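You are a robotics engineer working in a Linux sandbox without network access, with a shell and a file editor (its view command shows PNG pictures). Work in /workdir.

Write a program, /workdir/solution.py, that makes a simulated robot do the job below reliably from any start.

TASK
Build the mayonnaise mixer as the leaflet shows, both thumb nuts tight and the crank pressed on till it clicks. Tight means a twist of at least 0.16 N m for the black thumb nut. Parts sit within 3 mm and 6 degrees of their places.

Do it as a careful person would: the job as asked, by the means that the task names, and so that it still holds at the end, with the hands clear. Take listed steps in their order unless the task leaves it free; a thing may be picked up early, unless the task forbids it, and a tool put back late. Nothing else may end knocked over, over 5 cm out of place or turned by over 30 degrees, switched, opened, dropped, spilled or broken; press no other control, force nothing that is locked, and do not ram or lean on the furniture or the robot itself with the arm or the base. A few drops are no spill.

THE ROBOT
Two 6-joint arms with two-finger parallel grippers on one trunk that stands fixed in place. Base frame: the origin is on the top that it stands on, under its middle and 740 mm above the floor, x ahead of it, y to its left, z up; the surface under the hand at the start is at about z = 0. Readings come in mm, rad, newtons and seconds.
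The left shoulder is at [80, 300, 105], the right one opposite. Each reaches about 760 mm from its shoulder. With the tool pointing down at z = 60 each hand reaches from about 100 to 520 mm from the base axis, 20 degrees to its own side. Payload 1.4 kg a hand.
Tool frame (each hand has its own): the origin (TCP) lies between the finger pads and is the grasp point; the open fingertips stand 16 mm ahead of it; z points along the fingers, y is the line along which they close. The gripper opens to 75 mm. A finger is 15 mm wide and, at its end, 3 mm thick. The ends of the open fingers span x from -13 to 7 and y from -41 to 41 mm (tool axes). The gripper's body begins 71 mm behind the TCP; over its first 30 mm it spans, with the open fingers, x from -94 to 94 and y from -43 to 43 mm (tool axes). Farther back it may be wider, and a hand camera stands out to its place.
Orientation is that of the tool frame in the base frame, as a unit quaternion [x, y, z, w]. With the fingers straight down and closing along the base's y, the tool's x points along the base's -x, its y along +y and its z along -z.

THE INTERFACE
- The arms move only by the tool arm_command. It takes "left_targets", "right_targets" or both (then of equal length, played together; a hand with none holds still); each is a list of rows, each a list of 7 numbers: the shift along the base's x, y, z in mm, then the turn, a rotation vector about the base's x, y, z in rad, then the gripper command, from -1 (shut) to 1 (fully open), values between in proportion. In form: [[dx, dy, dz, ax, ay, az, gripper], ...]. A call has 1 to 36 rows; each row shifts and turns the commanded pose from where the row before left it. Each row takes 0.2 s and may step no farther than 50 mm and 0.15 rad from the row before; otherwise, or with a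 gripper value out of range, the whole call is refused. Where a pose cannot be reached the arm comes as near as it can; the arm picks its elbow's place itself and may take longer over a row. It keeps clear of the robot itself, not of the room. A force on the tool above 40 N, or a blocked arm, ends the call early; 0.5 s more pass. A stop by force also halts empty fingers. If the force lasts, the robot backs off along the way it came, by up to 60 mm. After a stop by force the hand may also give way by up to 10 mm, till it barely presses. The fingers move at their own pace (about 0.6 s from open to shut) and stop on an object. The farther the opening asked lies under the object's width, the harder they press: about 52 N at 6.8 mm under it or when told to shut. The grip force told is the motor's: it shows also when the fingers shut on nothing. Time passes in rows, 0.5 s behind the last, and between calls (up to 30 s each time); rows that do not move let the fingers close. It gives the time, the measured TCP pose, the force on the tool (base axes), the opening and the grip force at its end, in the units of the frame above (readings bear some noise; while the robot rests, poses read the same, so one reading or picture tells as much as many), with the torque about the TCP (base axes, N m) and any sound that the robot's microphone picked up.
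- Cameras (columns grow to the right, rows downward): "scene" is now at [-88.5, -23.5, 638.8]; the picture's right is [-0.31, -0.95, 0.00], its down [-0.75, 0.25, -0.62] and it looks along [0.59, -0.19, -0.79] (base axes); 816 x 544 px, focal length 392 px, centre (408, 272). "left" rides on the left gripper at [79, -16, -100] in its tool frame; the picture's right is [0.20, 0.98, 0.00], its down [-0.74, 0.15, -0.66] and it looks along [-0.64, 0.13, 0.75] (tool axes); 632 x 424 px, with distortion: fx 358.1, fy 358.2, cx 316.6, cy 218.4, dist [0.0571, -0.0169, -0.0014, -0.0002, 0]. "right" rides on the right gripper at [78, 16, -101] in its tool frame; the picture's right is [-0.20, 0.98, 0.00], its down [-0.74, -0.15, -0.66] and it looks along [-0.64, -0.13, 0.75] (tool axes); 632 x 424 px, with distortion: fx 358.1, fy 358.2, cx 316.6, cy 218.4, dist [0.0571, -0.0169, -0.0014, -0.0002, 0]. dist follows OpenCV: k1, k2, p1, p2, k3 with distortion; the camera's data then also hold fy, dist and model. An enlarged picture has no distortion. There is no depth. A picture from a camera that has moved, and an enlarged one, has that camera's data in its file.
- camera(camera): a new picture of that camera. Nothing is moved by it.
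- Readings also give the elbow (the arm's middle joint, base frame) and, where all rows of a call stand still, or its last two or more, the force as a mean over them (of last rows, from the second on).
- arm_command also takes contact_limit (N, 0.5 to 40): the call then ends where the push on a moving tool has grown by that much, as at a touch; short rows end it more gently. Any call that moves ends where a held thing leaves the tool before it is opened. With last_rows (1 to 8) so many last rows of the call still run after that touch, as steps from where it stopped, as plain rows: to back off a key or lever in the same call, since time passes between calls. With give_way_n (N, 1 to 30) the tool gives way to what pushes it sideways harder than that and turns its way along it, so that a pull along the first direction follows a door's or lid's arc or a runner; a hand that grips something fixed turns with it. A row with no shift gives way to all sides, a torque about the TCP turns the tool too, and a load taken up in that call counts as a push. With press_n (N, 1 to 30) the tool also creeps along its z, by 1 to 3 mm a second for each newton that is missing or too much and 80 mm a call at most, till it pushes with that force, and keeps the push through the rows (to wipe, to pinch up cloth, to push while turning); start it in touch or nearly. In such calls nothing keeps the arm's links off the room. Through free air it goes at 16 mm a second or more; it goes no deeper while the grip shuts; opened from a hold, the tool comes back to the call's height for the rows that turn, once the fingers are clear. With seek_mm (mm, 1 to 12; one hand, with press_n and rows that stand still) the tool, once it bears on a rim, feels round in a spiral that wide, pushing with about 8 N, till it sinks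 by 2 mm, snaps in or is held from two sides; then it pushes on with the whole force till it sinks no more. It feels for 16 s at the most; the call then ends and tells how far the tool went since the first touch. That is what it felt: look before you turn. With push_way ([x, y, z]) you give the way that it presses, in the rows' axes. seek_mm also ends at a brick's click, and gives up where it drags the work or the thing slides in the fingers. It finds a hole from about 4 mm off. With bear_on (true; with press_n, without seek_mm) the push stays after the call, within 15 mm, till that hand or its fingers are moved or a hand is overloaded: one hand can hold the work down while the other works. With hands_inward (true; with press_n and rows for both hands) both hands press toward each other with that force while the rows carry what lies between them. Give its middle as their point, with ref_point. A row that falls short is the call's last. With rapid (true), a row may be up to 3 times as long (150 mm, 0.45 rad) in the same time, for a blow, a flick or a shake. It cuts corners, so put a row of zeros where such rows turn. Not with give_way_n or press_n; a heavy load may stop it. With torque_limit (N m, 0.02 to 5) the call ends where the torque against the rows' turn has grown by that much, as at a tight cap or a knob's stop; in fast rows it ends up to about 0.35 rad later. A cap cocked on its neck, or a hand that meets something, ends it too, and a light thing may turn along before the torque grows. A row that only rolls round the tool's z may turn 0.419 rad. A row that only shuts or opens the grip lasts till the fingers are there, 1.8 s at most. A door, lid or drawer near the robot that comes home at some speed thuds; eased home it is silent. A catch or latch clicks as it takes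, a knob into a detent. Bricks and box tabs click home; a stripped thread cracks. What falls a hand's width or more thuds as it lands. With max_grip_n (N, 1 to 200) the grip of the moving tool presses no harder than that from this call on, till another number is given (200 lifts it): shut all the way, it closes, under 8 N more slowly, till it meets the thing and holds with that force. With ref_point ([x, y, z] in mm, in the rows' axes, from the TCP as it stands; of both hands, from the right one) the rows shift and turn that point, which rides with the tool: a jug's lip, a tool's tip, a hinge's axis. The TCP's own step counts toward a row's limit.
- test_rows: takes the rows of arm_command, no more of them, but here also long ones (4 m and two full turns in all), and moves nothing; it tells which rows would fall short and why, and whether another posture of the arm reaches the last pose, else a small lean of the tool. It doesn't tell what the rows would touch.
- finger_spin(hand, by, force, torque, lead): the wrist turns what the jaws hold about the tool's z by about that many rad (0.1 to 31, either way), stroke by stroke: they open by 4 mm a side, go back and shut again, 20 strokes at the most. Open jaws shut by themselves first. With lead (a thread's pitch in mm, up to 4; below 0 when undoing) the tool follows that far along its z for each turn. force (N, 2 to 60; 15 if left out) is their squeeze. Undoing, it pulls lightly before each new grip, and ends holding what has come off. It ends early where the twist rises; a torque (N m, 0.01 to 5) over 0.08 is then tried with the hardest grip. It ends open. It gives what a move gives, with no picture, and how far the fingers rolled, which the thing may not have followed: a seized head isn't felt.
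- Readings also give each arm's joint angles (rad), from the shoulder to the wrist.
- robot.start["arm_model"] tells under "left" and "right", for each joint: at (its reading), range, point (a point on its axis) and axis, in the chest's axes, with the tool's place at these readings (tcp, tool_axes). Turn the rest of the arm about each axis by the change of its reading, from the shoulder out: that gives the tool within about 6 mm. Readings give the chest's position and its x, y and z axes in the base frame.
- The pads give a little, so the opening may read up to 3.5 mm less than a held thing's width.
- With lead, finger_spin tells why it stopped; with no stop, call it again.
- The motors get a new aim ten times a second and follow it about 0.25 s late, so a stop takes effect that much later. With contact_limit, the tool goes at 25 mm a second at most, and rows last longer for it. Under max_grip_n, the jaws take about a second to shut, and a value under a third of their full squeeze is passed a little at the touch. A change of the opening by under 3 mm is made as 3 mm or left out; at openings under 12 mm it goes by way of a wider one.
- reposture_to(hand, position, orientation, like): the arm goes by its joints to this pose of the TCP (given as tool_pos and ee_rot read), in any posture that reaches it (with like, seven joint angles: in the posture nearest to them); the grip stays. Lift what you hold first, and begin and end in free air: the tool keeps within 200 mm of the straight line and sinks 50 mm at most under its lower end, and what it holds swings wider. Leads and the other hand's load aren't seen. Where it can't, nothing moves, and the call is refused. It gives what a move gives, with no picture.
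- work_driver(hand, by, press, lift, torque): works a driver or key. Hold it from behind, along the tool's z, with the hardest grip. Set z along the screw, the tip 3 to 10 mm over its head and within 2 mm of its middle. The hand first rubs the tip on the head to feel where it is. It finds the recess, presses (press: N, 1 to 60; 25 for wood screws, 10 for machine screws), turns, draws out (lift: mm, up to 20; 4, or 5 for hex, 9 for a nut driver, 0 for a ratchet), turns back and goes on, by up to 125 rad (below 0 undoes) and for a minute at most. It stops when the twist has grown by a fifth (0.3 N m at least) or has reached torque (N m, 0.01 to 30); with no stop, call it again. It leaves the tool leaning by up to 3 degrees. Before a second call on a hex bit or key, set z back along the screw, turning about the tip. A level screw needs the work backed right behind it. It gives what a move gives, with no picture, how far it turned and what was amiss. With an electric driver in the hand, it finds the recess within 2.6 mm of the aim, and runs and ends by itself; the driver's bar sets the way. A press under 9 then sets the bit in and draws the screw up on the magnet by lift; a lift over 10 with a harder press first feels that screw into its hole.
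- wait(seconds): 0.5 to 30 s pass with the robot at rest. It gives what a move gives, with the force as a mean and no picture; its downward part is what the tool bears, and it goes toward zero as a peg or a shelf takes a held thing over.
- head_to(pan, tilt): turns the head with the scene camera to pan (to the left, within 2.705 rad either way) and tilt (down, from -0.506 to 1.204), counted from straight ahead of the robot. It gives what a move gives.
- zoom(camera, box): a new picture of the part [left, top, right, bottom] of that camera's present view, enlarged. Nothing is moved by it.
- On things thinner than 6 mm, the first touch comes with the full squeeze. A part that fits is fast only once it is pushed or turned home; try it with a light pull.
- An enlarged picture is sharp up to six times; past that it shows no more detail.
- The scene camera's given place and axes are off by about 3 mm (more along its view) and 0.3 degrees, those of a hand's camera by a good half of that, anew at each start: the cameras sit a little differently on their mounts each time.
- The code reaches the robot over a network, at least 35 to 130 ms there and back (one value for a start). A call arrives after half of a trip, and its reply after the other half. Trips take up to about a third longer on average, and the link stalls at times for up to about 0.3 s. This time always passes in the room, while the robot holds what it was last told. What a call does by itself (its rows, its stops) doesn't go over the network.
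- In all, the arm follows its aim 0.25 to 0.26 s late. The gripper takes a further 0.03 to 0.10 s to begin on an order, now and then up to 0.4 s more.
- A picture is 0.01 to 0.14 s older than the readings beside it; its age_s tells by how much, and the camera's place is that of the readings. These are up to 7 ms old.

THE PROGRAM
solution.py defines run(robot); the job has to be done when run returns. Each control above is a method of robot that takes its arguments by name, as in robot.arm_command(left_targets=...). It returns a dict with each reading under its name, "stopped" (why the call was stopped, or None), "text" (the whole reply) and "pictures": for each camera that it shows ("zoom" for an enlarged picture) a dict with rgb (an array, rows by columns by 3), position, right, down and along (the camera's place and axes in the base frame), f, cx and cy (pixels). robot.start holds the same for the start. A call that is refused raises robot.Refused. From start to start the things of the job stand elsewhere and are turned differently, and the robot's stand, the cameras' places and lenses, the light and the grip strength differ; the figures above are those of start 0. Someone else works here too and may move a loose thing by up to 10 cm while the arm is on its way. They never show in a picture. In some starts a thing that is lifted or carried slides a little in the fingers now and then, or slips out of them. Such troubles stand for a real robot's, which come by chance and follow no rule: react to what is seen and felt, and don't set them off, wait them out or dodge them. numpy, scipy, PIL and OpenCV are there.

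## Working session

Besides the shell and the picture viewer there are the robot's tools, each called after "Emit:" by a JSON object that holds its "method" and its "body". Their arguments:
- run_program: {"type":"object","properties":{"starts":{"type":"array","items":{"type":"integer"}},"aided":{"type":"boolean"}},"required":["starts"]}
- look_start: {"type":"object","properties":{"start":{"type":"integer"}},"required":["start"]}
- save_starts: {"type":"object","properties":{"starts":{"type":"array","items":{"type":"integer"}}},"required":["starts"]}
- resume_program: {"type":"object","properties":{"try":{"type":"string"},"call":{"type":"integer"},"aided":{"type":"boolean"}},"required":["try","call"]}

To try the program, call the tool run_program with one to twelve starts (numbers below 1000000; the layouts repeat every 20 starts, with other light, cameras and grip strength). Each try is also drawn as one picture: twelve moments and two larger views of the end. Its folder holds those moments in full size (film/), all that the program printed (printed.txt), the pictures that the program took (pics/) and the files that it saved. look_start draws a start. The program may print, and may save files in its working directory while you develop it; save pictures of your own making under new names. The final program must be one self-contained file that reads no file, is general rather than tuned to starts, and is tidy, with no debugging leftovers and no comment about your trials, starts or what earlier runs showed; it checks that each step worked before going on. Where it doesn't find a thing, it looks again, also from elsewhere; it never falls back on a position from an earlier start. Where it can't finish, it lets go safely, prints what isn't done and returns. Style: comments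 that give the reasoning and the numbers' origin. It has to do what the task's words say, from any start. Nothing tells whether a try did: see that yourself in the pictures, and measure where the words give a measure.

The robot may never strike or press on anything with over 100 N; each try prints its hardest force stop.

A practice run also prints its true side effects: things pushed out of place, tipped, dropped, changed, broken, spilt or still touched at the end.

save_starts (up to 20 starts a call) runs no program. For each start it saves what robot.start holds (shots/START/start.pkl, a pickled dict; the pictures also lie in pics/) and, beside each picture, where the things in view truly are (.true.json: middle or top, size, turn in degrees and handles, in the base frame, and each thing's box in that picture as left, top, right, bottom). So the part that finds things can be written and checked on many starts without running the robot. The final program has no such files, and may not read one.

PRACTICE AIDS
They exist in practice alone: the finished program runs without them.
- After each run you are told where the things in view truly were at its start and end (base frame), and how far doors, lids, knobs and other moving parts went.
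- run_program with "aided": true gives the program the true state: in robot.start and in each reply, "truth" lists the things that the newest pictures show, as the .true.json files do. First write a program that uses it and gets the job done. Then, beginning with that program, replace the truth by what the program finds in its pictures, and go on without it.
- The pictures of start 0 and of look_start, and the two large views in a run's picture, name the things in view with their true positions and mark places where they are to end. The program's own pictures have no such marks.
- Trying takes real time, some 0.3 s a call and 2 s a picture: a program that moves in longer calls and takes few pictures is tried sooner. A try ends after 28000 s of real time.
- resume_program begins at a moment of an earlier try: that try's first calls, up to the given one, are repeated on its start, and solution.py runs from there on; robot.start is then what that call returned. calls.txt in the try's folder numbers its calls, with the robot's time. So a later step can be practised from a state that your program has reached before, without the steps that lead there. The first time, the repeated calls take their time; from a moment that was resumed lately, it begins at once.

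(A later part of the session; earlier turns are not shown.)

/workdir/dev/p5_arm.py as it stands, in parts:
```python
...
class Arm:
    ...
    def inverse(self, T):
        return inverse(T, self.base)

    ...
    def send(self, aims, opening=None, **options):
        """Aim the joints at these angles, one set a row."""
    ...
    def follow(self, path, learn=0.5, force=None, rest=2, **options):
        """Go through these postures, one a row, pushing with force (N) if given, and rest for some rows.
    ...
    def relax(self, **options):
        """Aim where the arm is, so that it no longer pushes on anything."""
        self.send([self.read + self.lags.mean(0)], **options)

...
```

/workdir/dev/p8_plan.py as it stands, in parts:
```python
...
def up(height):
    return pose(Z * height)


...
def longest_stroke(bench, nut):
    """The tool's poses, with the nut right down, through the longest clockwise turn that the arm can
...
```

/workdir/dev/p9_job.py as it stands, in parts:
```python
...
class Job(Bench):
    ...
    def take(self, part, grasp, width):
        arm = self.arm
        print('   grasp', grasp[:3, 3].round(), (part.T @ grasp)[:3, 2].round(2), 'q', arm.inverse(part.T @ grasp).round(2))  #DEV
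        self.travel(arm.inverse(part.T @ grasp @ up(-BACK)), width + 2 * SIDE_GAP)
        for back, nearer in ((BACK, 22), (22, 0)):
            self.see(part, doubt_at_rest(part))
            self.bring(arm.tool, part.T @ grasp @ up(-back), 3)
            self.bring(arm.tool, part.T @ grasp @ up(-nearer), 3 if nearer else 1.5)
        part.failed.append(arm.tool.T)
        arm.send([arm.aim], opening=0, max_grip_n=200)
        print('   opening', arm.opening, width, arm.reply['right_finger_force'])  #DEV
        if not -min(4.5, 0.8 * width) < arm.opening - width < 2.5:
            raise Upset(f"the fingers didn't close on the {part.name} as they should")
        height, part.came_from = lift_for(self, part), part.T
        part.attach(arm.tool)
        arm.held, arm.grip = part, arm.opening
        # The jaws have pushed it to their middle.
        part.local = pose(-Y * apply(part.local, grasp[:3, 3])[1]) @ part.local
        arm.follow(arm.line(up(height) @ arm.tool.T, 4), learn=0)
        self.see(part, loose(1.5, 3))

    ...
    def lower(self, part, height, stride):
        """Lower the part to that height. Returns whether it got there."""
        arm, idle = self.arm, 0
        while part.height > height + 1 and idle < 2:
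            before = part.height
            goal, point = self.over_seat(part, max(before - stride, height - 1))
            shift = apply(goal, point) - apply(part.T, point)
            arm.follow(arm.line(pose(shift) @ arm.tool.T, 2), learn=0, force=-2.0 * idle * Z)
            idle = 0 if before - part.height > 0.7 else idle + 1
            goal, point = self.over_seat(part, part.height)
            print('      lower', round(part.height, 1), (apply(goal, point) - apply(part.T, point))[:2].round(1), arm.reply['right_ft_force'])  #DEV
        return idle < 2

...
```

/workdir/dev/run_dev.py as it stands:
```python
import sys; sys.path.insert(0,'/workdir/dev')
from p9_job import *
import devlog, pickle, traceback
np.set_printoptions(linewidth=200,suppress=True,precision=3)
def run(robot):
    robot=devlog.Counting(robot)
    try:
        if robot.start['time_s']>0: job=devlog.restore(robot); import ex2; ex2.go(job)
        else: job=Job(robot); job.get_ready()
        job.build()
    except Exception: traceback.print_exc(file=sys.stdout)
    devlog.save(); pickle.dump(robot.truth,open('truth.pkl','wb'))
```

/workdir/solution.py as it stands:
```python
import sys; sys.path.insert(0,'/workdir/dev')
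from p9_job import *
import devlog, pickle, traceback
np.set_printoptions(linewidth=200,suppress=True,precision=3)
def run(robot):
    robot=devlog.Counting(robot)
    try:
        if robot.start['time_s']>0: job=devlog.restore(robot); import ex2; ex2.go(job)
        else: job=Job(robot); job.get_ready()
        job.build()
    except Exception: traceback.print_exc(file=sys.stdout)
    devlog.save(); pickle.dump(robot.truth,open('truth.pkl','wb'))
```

```bash
cd /workdir/dev; cat > ex2.py <<'E'
from p9_job import *
def truth(job,name):
    r=job.robot.camera(camera='scene')
    return [(t['centre'],t.get('yaw'),t.get('tilt')) for t in r.get('truth') or [] if name in t['name'] and t['centre'][2]>90]
def rep(arm,tag):
    r=arm.reply
    print(tag,'t',r['time_s'],'F',r['right_ft_force'],'M',r['right_torque'],'op',arm.opening,r['right_finger_force'],'lag',(1000*(arm.aim-arm.read)).round())
def go(job):
    arm=job.arm; nut=[p for p in job.parts if p.name=='left thumb nut'][0]
    st,door=longest_stroke(job,nut)
    qs=arm.inverse(up(nut.height)@st)
    m=len(qs)//2
    arm.follow(qs[:m-3],learn=0.3); arm.follow(qs[m-4:m-5:-1],learn=0)
    for g in (0,8,12,0,16,20,25,30,40,200):
        if g: arm.send([arm.aim],opening=0,max_grip_n=g)
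        rep(arm,'shut %d'%g)
        for a,b in ((m-3,m),(m,m+3),(m+3,m+6)):
            arm.follow(qs[a:b],learn=0); rep(arm,'   turn')
        arm.relax()
        arm.send([arm.aim],opening=36)
        print('   ',truth(job,'nut'),truth(job,'stand'))
        arm.follow(qs[m+3:m-5:-1],learn=0.3)
    raise SystemError
E
cp run_dev.py ../solution.py
```

```text
(no output)
```

Emit:
{"method": "resume_program", "body": {"try": "021_start3", "call": 649, "aided": true}}

```text
start 3: the program ran to its end; ended at 1067 s after 90 calls; force stops 0; side effects: none; picture: runs/022_start3/film.png
truly, at the start (base frame, mm): mixer jar middle [424.0, 21.0, 65.0], turned -70.0 degrees; mixer bridge middle [499.0, -245.0, 26.0], turned -90.0 degrees; wire beater middle [290.0, 40.0, 76.0], turned -90.0 degrees; small gear middle [193.0, -406.0, 7.0], turned -84.0 degrees; wire beater middle [485.0, -96.0, 76.0], turned 31.0 degrees; small gear middle [271.0, -445.0, 19.0], turned 40.0 degrees; large gear middle [497.0, -410.0, 41.0], turned 131.0 degrees; gear strap middle [425.0, -245.0, 23.0], turned -90.0 degrees; oil funnel middle [435.0, -518.0, 49.0], turned 32.0 degrees; drip pin middle [500.0, -480.0, 50.0], turned -90.0 degrees; black thumb nut middle [207.0, -458.0, 8.0], turned -129.0 degrees; black thumb nut middle [410.0, -451.0, 20.0], turned 111.0 degrees; mixer crank middle [339.0, -489.0, 23.0], turned -76.0 degrees; red napkin middle [481.0, 226.0, 18.0], its own corners [[499.0, 219.0, 8.0], [533.0, 145.0, 10.0], [459.0, 111.0, 1.0], [379.0, 328.0, 1.0]], 33% lying open; blue peg tin middle [270.0, 290.0, 15.0], turned -90.0 degrees; clothes peg middle [260.0, 195.0, 6.0], turned -90.0 degrees
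truly, at the end (base frame, mm): mixer jar middle [306.0, -234.0, 79.0], turned -110.0 degrees; mixer bridge middle [294.0, -255.0, 154.0], turned -90.0 degrees; wire beater middle [306.0, -255.0, 104.0], turned -135.0 degrees; small gear middle [306.0, -217.0, 159.0], turned 15.0 degrees; wire beater middle [306.0, -217.0, 104.0], turned 47.0 degrees; small gear middle [305.0, -255.0, 159.0], turned 99.0 degrees; large gear middle [305.0, -303.0, 180.0], turned 154.0 degrees; gear strap middle [304.0, -254.0, 171.0], turned -90.0 degrees; oil funnel middle [435.0, -518.0, 49.0], turned 32.0 degrees; drip pin middle [500.0, -480.0, 50.0], turned -90.0 degrees; black thumb nut middle [207.0, -458.0, 8.0], turned -129.0 degrees; black thumb nut middle [305.0, -160.0, 182.0], turned -106.0 degrees; mixer crank middle [339.0, -489.0, 23.0], turned -76.0 degrees; mixer stand middle [305.0, -255.0, 100.0], turned -90.0 degrees; grey drying board middle [385.0, -255.0, 24.0], turned -90.0 degrees; red napkin middle [481.0, 226.0, 18.0], its own corners [[499.0, 219.0, 8.0], [533.0, 145.0, 10.0], [459.0, 111.0, 1.0], [379.0, 328.0, 1.0]], 33% lying open
29.7 F [-0.1, -2.9, -1.9] M [0.25, 0.02, 0.29] op 25.3 20.9 lag [ -3.  18. -16.  13.   7.  31.]
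    [([305.0, -160.0, 182.0], -81.0, 0)] [([305.0, -255.0, 100.0], -90.0, 0)]
shut 30 t 1035.6 F [-3.3, -0.2, -0.9] M [-0.12, -0.22, 0.01] op 25.3 25.8 lag [-12.  28. -25.  17. -25. -19.]
   turn t 1037.4 F [4.8, 1.0, 0.6] M [0.0, 0.07, 0.41] op 26.0 31.0 lag [ -3. -20.  18. -12.  15.  46.]
   turn t 1039.2 F [-0.4, -1.8, 0.1] M [0.09, -0.01, 0.58] op 25.5 30.0 lag [  2.  26. -23.  24.  18.  61.]
   turn t 1040.8 F [-0.8, -3.6, 0.3] M [0.22, -0.03, 0.32] op 25.3 27.4 lag [ -2.  24. -21.  18.   4.  31.]
    [([305.0, -160.0, 182.0], -82.0, 0)] [([305.0, -255.0, 100.0], -90.0, 0)]
shut 40 t 1046.8 F [-1.9, -1.0, 0.5] M [-0.05, 0.1, -0.03] op 25.1 36.1 lag [ -5.  28. -25.  14. -18. -15.]
   turn t 1048.6 F [5.0, 0.6, 0.5] M [0.03, 0.19, 0.63] op 26.0 40.2 lag [ -5. -16.  15. -13.  15.  65.]
   SHORT [-0.001  0.022 -0.022  0.023  0.016  0.077] ["right joints allow a turn about the tool's z of: [1.745, -2.618]"]
   turn t 1050.4 F [0.3, -4.3, -0.6] M [0.39, 0.09, 0.68] op 24.8 35.4 lag [ -1.  22. -22.  23.  16.  77.]
   turn t 1052.0 F [0.2, -3.2, 0.3] M [0.22, -0.04, 0.5] op 25.8 39.3 lag [ -7.  19. -19.  30. -12.  48.]
    [([305.0, -160.0, 182.0], -91.0, 0)] [([305.0, -255.0, 100.0], -90.0, 0)]
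shut 200 t 1057.6 F [-3.5, -0.2, 0.2] M [-0.12, -0.38, -0.09] op 25.3 51.9 lag [ -9.  29. -30.  17. -27. -18.]
   SHORT [-0.003 -0.02   0.016 -0.033  0.02   0.101] ["right joints allow a turn about the tool's z of: [2.269, -2.094]"]
   turn t 1059.4 F [3.6, -0.5, 2.0] M [0.18, 0.15, 0.92] op 25.1 52.5 lag [ -3. -20.  16. -33.  20. 101.]
   SHORT [-0.001  0.013 -0.014  0.017  0.018  0.08 ] ["right joints allow a turn about the tool's z of: [1.745, -2.618]"]
   turn t 1061.0 F [0.2, -2.4, -1.4] M [0.13, 0.11, 0.77] op 25.8 52.2 lag [ -1.  13. -14.  17.  18.  80.]
   SHORT [-0.003  0.017 -0.018  0.024  0.018  0.107] ["right joints allow a turn about the tool's z of: [1.222, -2.967]"]
   turn t 1062.6 F [0.5, -3.2, -1.4] M [0.26, 0.2, 1.06] op 25.1 52.2 lag [ -3.  17. -18.  24.  18. 107.]
    [([305.0, -160.0, 182.0], -106.0, 0)] [([305.0, -255.0, 100.0], -90.0, 0)]
Traceback (most recent call last):
  File "solution.py", line 8, in run
    if robot.start['time_s']>0: job=devlog.restore(robot); import ex2; ex2.go(job)
                                                                       ~~~~~~^^^^^
  File "/workdir/dev/ex2.py", line 23, in go
    raise SystemError
SystemError
```

```bash
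cd /workdir; cut -c1-160 runs/022_start3/printed.txt | head -40
```

```text
restoring /workdir/states/953.2_75.pkl 0.0
joint mismatch [0. 0. 0. 0. 0. 0.]
shut 0 t 957.3 F [-1.2, 0.2, 2.8] M [-0.06, 0.02, -0.03] op 36.3 0.0 lag [-13.  34.   4. -21. -24. -30.]
   turn t 959.1 F [2.4, 1.0, 2.4] M [0.0, 0.09, 0.03] op 36.6 0.0 lag [ -3.  -9.  16. -33.   6.   4.]
   turn t 960.6 F [-0.8, -1.6, -1.6] M [0.08, -0.06, 0.08] op 36.6 0.0 lag [ -3.  21. -17.   6.   7.   2.]
   turn t 962.2 F [-2.7, -2.1, -2.6] M [0.07, 0.0, 0.05] op 36.6 0.0 lag [ -1.  27. -19.   2.  14.   3.]
    [([305.0, -160.0, 182.0], -58.0, 0)] [([305.0, -255.0, 100.0], -90.0, 0)]
shut 8 t 968.8 F [-2.5, -0.1, 0.3] M [-0.01, -0.11, -0.07] op 26.0 10.8 lag [-16.  29. -31.  23. -27. -22.]
   turn t 970.6 F [2.5, -0.4, 1.0] M [0.01, 0.02, 0.23] op 26.2 10.8 lag [ -5. -11.   9. -13.   3.  23.]
   turn t 972.4 F [-1.9, -1.6, -1.5] M [0.12, -0.01, 0.11] op 25.8 7.2 lag [ -0.  24. -26.  14.   9.  19.]
   turn t 974.5 F [-1.4, -1.2, 0.0] M [0.0, 0.02, 0.12] op 26.5 8.4 lag [  3.  25. -28.  15.  16.  18.]
    [([305.0, -160.0, 182.0], -59.0, 0)] [([305.0, -255.0, 100.0], -90.0, 0)]
shut 12 t 980.7 F [-1.7, -0.2, -0.1] M [-0.03, -0.12, -0.06] op 26.5 7.8 lag [-12.  31. -23.  12. -25. -19.]
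   turn t 982.5 F [2.9, 0.2, 3.1] M [-0.03, 0.07, 0.3] op 26.0 14.1 lag [ -3.  -7.  15. -19.  10.  35.]
   turn t 984.3 F [-2.5, -1.0, 0.6] M [0.04, -0.02, 0.09] op 25.8 7.3 lag [  4.  31. -25.   8.  14.  18.]
   turn t 985.9 F [-1.7, -3.1, -0.6] M [0.1, -0.03, 0.21] op 26.2 13.3 lag [  1.  26. -20.  11.  13.  29.]
    [([305.0, -160.0, 182.0], -59.0, 0)] [([305.0, -255.0, 100.0], -90.0, 0)]
shut 0 t 990.8 F [-3.0, -0.8, -2.5] M [-0.02, -0.02, -0.08] op 36.3 0.0 lag [-13.  28. -21.   8. -27. -23.]
   turn t 992.5 F [2.4, 1.0, 2.7] M [-0.03, 0.09, 0.06] op 36.3 0.1 lag [ -5.  -9.  18. -31.  10.   2.]
   turn t 994.3 F [-1.6, -2.3, -2.4] M [0.07, -0.01, 0.05] op 36.3 0.1 lag [ -0.  30. -23.   6.  12.   4.]
   turn t 995.9 F [-2.2, -2.2, -3.1] M [0.05, 0.0, 0.05] op 36.3 0.0 lag [  1.  24. -20.   5.  11.  10.]
    [([305.0, -160.0, 182.0], -59.0, 0)] [([305.0, -255.0, 100.0], -90.0, 0)]
shut 16 t 1002.0 F [-2.3, -1.0, 0.1] M [0.01, -0.16, -0.01] op 26.0 14.0 lag [-11.  32. -31.  18. -29. -18.]
   turn t 1004.2 F [2.4, 0.1, 1.2] M [0.11, 0.15, 0.26] op 25.8 15.7 lag [ -1. -16.  15. -15.  12.  32.]
   turn t 1005.8 F [-1.3, -2.8, -0.5] M [0.11, 0.01, 0.12] op 25.3 14.1 lag [ -3.  27. -27.  19.   5.   9.]
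   turn t 1007.4 F [-1.7, -1.6, 0.1] M [0.06, 0.0, 0.3] op 26.0 17.8 lag [ -4.  25. -24.  13.   7.  29.]
    [([305.0, -160.0, 182.0], -61.0, 0)] [([305.0, -255.0, 100.0], -90.0, 0)]
shut 20 t 1013.3 F [-2.8, -0.1, 0.2] M [-0.08, -0.14, -0.05] op 26.0 19.1 lag [-11.  27. -21.  14. -23. -19.]
   turn t 1015.0 F [3.3, 1.4, 1.1] M [-0.01, 0.01, 0.36] op 25.5 15.7 lag [ -1. -16.  18. -17.  13.  44.]
   turn t 1016.6 F [-2.3, -1.1, -0.4] M [0.06, 0.0, 0.21] op 25.8 17.7 lag [  1.  21. -17.  11.  12.  28.]
   turn t 1018.2 F [-1.4, -3.2, -0.3] M [0.08, -0.02, 0.34] op 26.0 19.6 lag [ -3.  25. -18.  14.   6.  34.]
    [([305.0, -160.0, 182.0], -64.0, 0)] [([305.0, -255.0, 100.0], -90.0, 0)]
shut 25 t 1024.2 F [-2.3, 0.2, 0.1] M [-0.09, -0.2, -0.05] op 26.0 22.1 lag [-11.  29. -25.  17. -28. -21.]
   turn t 1026.5 F [4.6, 0.6, 2.4] M [0.21, 0.25, 0.44] op 25.1 23.5 lag [  1. -20.  18. -19.  17.  51.]
   turn t 1028.1 F [-0.8, -2.7, -0.2] M [0.07, 0.03, 0.5] op 25.8 27.1 lag [ -3.  23. -21.  19.  11.  53.]
   turn t 1029.7 F [-0.1, -2.9, -1.9] M [0.25, 0.02, 0.29] op 25.3 20.9 lag [ -3.  18. -16.  13.   7.  31.]
    [([305.0, -160.0, 182.0], -81.0, 0)] [([305.0, -255.0, 100.0], -90.0, 0)]
shut 30 t 1035.6 F [-3.3, -0.2, -0.9] M [-0.12, -0.22, 0.01] op 25.3 25.8 lag [-12.  28. -25.  17. -25. -19.]
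   turn t 1037.4 F [4.8, 1.0, 0.6] M [0.0, 0.07, 0.41] op 26.0 31.0 lag [ -3. -20.  18. -12.  15.  46.]
   turn t 1039.2 F [-0.4, -1.8, 0.1] M [0.09, -0.01, 0.58] op 25.5 30.0 lag [  2.  26. -23.  24.  18.  61.]
```

```bash
cd /workdir; grep -h -i "SOUND" runs/*/printed.txt | cut -c1-250 | head; grep -h -i "sank\|left the\|no longer" runs/*/printed.txt | cut -c1-400 | head -5; tail -3 runs/022_start3/calls.txt | cut -c1-300; cut -c1-200 runs/019_start3/printed.txt | head -70
```

```text
   SHORT [-0.081 -0.41  -0.049  0.461 -0.031 -0.091] ["right joints allow a turn about the tool's z of: [0.349, -3.84]", 'stopped in row 5 (right hand): the held thing left the tool; the commanded pose is now the measured one']
p5_arm.Upset: the right arm was stopped: stopped in row 5 (right hand): the held thing left the tool; the commanded pose is now the measured one
['time_s: 557.8', 'right_tool_pos: [304.7, -260.2, 193.4]', 'right_ee_rot: [0.709, 0.68, 0.17, 0.078]', 'right_ft_force: [-1.1, -0.3, 2.1]', 'right_mean force: [0.68, -0.66, 4.94]', 'right_torque: [-0.05, 0.03, 0.09]', 'right_opening: 27.6', 'right_finger_force: 52.2', 'right_joint angles: [-0.127, -0.393, 0.0, 1.951, 1.244, 1.405, 1.513]', "right joints allow a turn about the tool's z of: [0.524,
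737 1064.4 s camera
738 1064.5 s camera
739 1067.3 s arm_command
restoring /workdir/states/493.3_75.pkl 0.0
joint mismatch [ 0.002  0.     0.     0.     0.    -0.002]
== strap  call 375  t 494  real 1
   grasp [ 1. -2. 14.] [ 0.17  0.13 -0.98] q [-0.04  0.2   2.    0.77  1.44  1.53]
    look 1 sure 0.96 hand [-0.3  0.9  0.6] offset [-0.5 -1.   1.5  3.2 -1.  -3.6] {'strap': 1.29}
      part [ 0.2 -0.5 -0. ] [0.7 0.1 0. ] at [ 422.4 -239.3   23. ]
      bring [-3.2 -1.8 -7.1] [ 0.2  2.4 -0.4]
      bring [-1.6 -0.2 -2.3] [-0.   0.7  0.1]
      trim [-1.6 -0.2 -2.3] [-0.   0.7  0.1]
      bring [  2.3   3.  -24.7] [-0.   0.7  0.1]
      bring [-1.3  1.2 -3. ] [ 0.1  0.6 -0.1]
      bring [-0.2  1.1 -0.8] [-0.   0.4  0.3]
      trim [-0.2  1.1 -0.8] [-0.   0.4  0.3]
    look 2 sure 1.01 hand [ 1.2 -1.2  0.6] offset [-0.5 -0.5  0.6  4.1 -0.6 -3.6] {'strap': 1.29}
      part [-0.  -0.1  0. ] [-0.1  0.   0.2] at [ 422.3 -239.3   23.1]
      bring [-1.4  2.3 -1.3] [ 0.3 -0.1  0.6]
      bring [-0.5  0.9  1.4] [ 0.1 -0.2  0. ]
      trim [-0.5  0.9  1.4] [ 0.1 -0.2  0. ]
      bring [  3.2   3.9 -20.1] [ 0.1 -0.2  0. ]
      bring [-1.  -0.1  0.5] [-0.   0.4 -0. ]
      trim [-1.  -0.1  0.5] [-0.   0.4 -0. ]
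   opening 27.6 28 52.0
    look 3 sure 1.00 hand [ 0.1 -0.7 -1.2] offset [-0.7 -0.3  0.6  4.1 -0.7 -3.4] {'strap': 1.26}
      part [ 0.2 -0.2 -1.9] [ 0.4  0.6 -0.3] at [ 423.  -239.2   39.6]
    look 4 sure 0.94 hand [-0.7  0.9  2.2] offset [-0.3 -0.3  0.1  4.4 -0.5 -3.4] {'strap': 0.88}
      part [-0.7  1.2  2. ] [-0.6 -0.5  0.5] at [ 302.7 -248.4  225.4]
== strap carried  call 391  t 521  real 24
      bring [ -0.8  -1.  -10.4] [ 0.8 -0.6 -0.7]
      bring [ 0.6  0.9 -2.7] [0.4 0.6 0. ]
      bring [-2.4  0.7  2.1] [ 0.2 -0.3 -0. ]
      bring [ 1.5  1.  -1.8] [0.1 0.2 0.2]
      trim [ 1.3 -1.3  0.8] [-0.1 -0.3 -0.3]
      trim [-0.5 -0.3  1.6] [ 0.2  0.  -0.1]
    look 5 sure 0.95 hand [-0.1 -1.3 -0.3] offset [-0.7 -0.2  0.1  4.5 -0.5 -3.6] {'strap': 0.87}
      part [-0.2 -1.5 -0.6] [-0.1  0.1 -0.3] at [ 302.2 -250.6  212.9]
    lined up? [-0.4  1.3  2.1] [ 0.3 -0.1  0.2]
      bring [-0.4  1.3  2.1] [ 0.3 -0.1  0.2]
      bring [-0.2  0.4  1.3] [ 0.  -0.2  0.1]
      trim [-0.2  0.4  1.3] [ 0.  -0.2  0.1]
    look 6 sure 0.96 hand [ 0.2 -0.2 -0.6] offset [-0.6 -0.2  0.3  4.4 -0.4 -3.5] {'strap': 0.87}
      part [ 0.2 -0.3 -0.8] [-0.2  0.  -0.1] at [ 302.3 -250.1  212.9]
    lined up? [-0.4  0.7  2.1] [ 0.2 -0.2  0.1]
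      bring [-0.4  0.7  2.1] [ 0.2 -0.2  0.1]
      bring [0.3 0.1 2.4] [-0.  -0.5  0.1]
      bring [ 0.2 -0.9 -1.1] [-0.1  0.1  0.1]
      trim [ 0.2 -0.9 -1.1] [-0.1  0.1  0.1]
    look 7 sure 0.95 hand [-0.6  0.1 -0.6] offset [-0.6 -0.4  0.5  4.3 -0.5 -3.5] {'strap': 0.89}
      part [-0.6  0.2 -0.6] [-0.   0.2 -0. ] at [ 301.  -248.2  215.5]
    lined up? [ 0.8 -1.1 -0.5] [-0.1 -0.   0.1]
      bring [ 0.8 -1.1 -0.5] [-0.1 -0.   0.1]
      trim [ 0.8 -1.1 -0.5] [-0.1 -0.   0.1]
      trim [-0.3  0.8 -1. ] [0.6 0.3 0.2]
    look 8 sure 0.91 hand [ 0.9 -0.2 -0.9] offset [-0.4 -0.1  0.5  4.2 -0.2 -3.3] {'strap': 0.89}
      part [ 0.8 -0.2 -0.8] [-0.2  0.2 -0.2] at [ 302.9 -250.3  215.2]
    lined up? [-1.1  1.1 -0.2] [0.7 0.1 0.4]
      trim [-1.1  1.1 -0.2] [0.7 0.1 0.4]
      trim [ 0.   0.  -0.8] [ 0.3 -0.   0.1]
      lower 43.3 [-0.3 -0.3] [1.3, -0.7, 1.6]
      lower 41.8 [-0.3  0.4] [1.8, -0.3, 1.4]
      lower 41.3 [ 0.4 -0.1] [1.7, -0.2, 1.0]
      lower 36.9 [1.7 0. ] [1.7, -0.1, 1.6]
      bring [ 1.7  0.1 -5.9] [ 0.4 -0.4 -0.2]
      bring [ 0.4 -0.5 -2. ] [-0.3  0.3 -0.1]
      bring [ 0.  -0.3  1.5] [ 0.2 -0.3 -0.1]
      bring [-1.3  0.6 -0.8] [0.  0.2 0.1]
      trim [-1.3  0.6 -0.8] [0.  0.2 0.1]
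      trim [-0.3  0.1 -1. ] [-0.3 -0.   0.1]
    look 9 sure 0.94 hand [ 0.7  1.5 -0.6] offset [ 0.3  0.2  0.3  4.2  0.2 -3.2] {'strap': 1.04}
      part [ 0.7  1.  -0.9] [0.1 0.4 0.5] at [ 302.9 -248.4  202.1]
    lined up? [-1.  -0.9 -0.1] [-0.4 -0.5 -0.4]
```

```bash
cd /workdir; grep -h "sank" runs/*/printed.txt | cut -c380-1500 | head -3; grep -n -A3 "sank" runs/019_start3/printed.txt | cut -c1-200|tail -3; grep -n "nut" runs/019_start3/printed.txt | cut -c1-150 | head -20; tail -42 runs/019_start3/printed.txt | cut -c1-150
```

```text
 tool's z of: [0.524, -3.84]", 'the right tool went since the first touch: [0.5, 0.4, -24.6]', 'stopped in row 2 (right hand): it sank and bears again, or is held from two sides; the commanded pose is now the measured one'] 4.8
80-height 1.3541310576937917 aim-read [-0.002  0.049 -0.149  0.116  0.014  0.003] lags [-0.    -0.008  0.001 -0.01  -0.004  0.003] [0.004 0.017 0.018 0.022 0.018 0.014]
81-after wait 1.3541310576937917 [0.2, -0.3, 1.4]
82-    look 11 sure 0.85 hand [ 0.6 -1.6  0.9] offset [-0.1  0.2  0.2  4.3  0.1 -3.2] {'strap': 1.14}
89:== left thumb nut  call 441  t 568  real 91
91:    look 13 sure 1.04 hand [-0.   2.3  0.6] offset [-0.1 -0.6  0.7  4.  -1.  -3.3] {'left thumb nut': 1.17}
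99:    look 14 sure 1.03 hand [-0.3 -1.  -0.1] offset [-0.2 -0.5  0.7  4.1 -0.9 -3.1] {'left thumb nut': 1.17}
109:    look 15 sure 1.05 hand [-1.6 -1.  -2.6] offset [-0.3 -0.3  1.   3.8 -0.6 -3.1] {'left thumb nut': 1.13}
111:    look 16 sure 1.02 hand [-0.8  0.2  2.3] offset [ 0.3 -0.2  0.3  4.4  0.2 -3.1] {'left thumb nut': 1.01}
113:== left thumb nut carried  call 457  t 596  real 115
119:    look 17 sure 0.99 hand [ 0.1  0.2 -1. ] offset [ 0.4 -0.4  0.8  4.   0.3 -3.3] {'left thumb nut': 1.0}
126:    look 18 sure 0.99 hand [-0.1  0.  -0.8] offset [ 0.4 -0.5  1.   3.8  0.2 -3.3] {'left thumb nut': 1.05}
130:[('black thumb nut', [304.0, -159.0, 202.0], 139.0, 1)]
140:[('black thumb nut', [304.0, -159.0, 194.0], 139.0, 1)]
141:    look 19 sure 0.99 hand [ 0.3 -0.1  0. ] offset [ 0.4 -0.3  0.9  3.9  0.2 -3.4] {'left thumb nut': 1.02}
144:== nut lowered  call 484  t 620  real 149
153:    if 'strap' in part.name or 'nut' in part.name or 'crank' in part.name: checkpoint(self, part.name + ' carried'); self.experiment(part)  #DEV
158:  File "/workdir/dev/ex2.py", line 11, in nut
    look 17 sure 0.99 hand [ 0.1  0.2 -1. ] offset [ 0.4 -0.4  0.8  4.   0.3 -3.3] {'left thumb nut': 1.0}
      part [ 0.4  0.2 -1.3] [-0.1  0.2  0.2] at [ 303.1 -153.6  195.5]
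    lined up? [-0.9 -0.8  3.5] [ 0.2 -0.3 -0. ]
      bring [-0.9 -0.8  3.5] [ 0.2 -0.3 -0. ]
      bring [ 1.2  1.1 -1. ] [-0.   0.1  0.1]
      trim [ 1.2  1.1 -1. ] [-0.   0.1  0.1]
      trim [-0.5  0.1 -2.4] [-0.3  0.4  0.1]
    look 18 sure 0.99 hand [-0.1  0.  -0.8] offset [ 0.4 -0.5  1.   3.8  0.2 -3.3] {'left thumb nut': 1.05}
      part [ 0.1  0.1 -0.9] [0.1 0.2 0. ] at [ 302.7 -154.5  200.4]
    lined up? [-0.6 -0.  -1.5] [-0.3  0.3 -0. ]
      trim [-0.6 -0.  -1.5] [-0.3  0.3 -0. ]
[('black thumb nut', [304.0, -159.0, 202.0], 139.0, 1)]
      lower 17.9 [-1.7 -0.7] [2.7, 1.3, 2.5]
      lower 15.8 [-0.3 -0.3] [2.1, 2.2, 2.9]
      lower 16.0 [-1.4 -1. ] [2.8, 1.2, 1.9]
      lower 12.7 [0.9 0.3] [2.0, 1.2, 2.8]
      lower 11.6 [-0.2 -0.2] [2.0, 2.1, 2.7]
      lower 11.9 [-0.4  0.3] [1.9, 1.3, 2.5]
      lower 10.9 [-0.4 -0.4] [2.1, 1.2, 3.3]
      lower 10.9 [-0.4 -0.4] [1.7, 1.1, 2.3]
      lower 11.0 [-0.7  0.1] [2.4, 1.0, 4.9]
[('black thumb nut', [304.0, -159.0, 194.0], 139.0, 1)]
    look 19 sure 0.99 hand [ 0.3 -0.1  0. ] offset [ 0.4 -0.3  0.9  3.9  0.2 -3.4] {'left thumb nut': 1.02}
      part [ 0.3 -0.1  0.1] [0.1 0.  0.1] at [ 303.2 -154.7  193. ]
height 11.036674808927785
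== nut lowered  call 484  t 620  real 149
Traceback (most recent call last):
  File "solution.py", line 10, in run
    job.build()
    ~~~~~~~~~^^
  File "/workdir/dev/p9_job.py", line 288, in build
    self.build_in(part)
    ~~~~~~~~~~~~~^^^^^^
  File "/workdir/dev/p9_job.py", line 270, in build_in
    if 'strap' in part.name or 'nut' in part.name or 'crank' in part.name: checkpoint(self, part.name + ' carried'); self.experiment(part)  #DEV
                                                                                                                     ~~~~~~~~~~~~~~~^^^^^^
  File "/workdir/dev/p9_job.py", line 277, in experiment
    import ex2; getattr(ex2, part.name.split()[-1])(self, part)  #DEV
                ~~~~~~~~~~~~~~~~~~~~~~~~~~~~~~~~~~~^^^^^^^^^^^^
  File "/workdir/dev/ex2.py", line 11, in nut
    raise SystemError
SystemError
```

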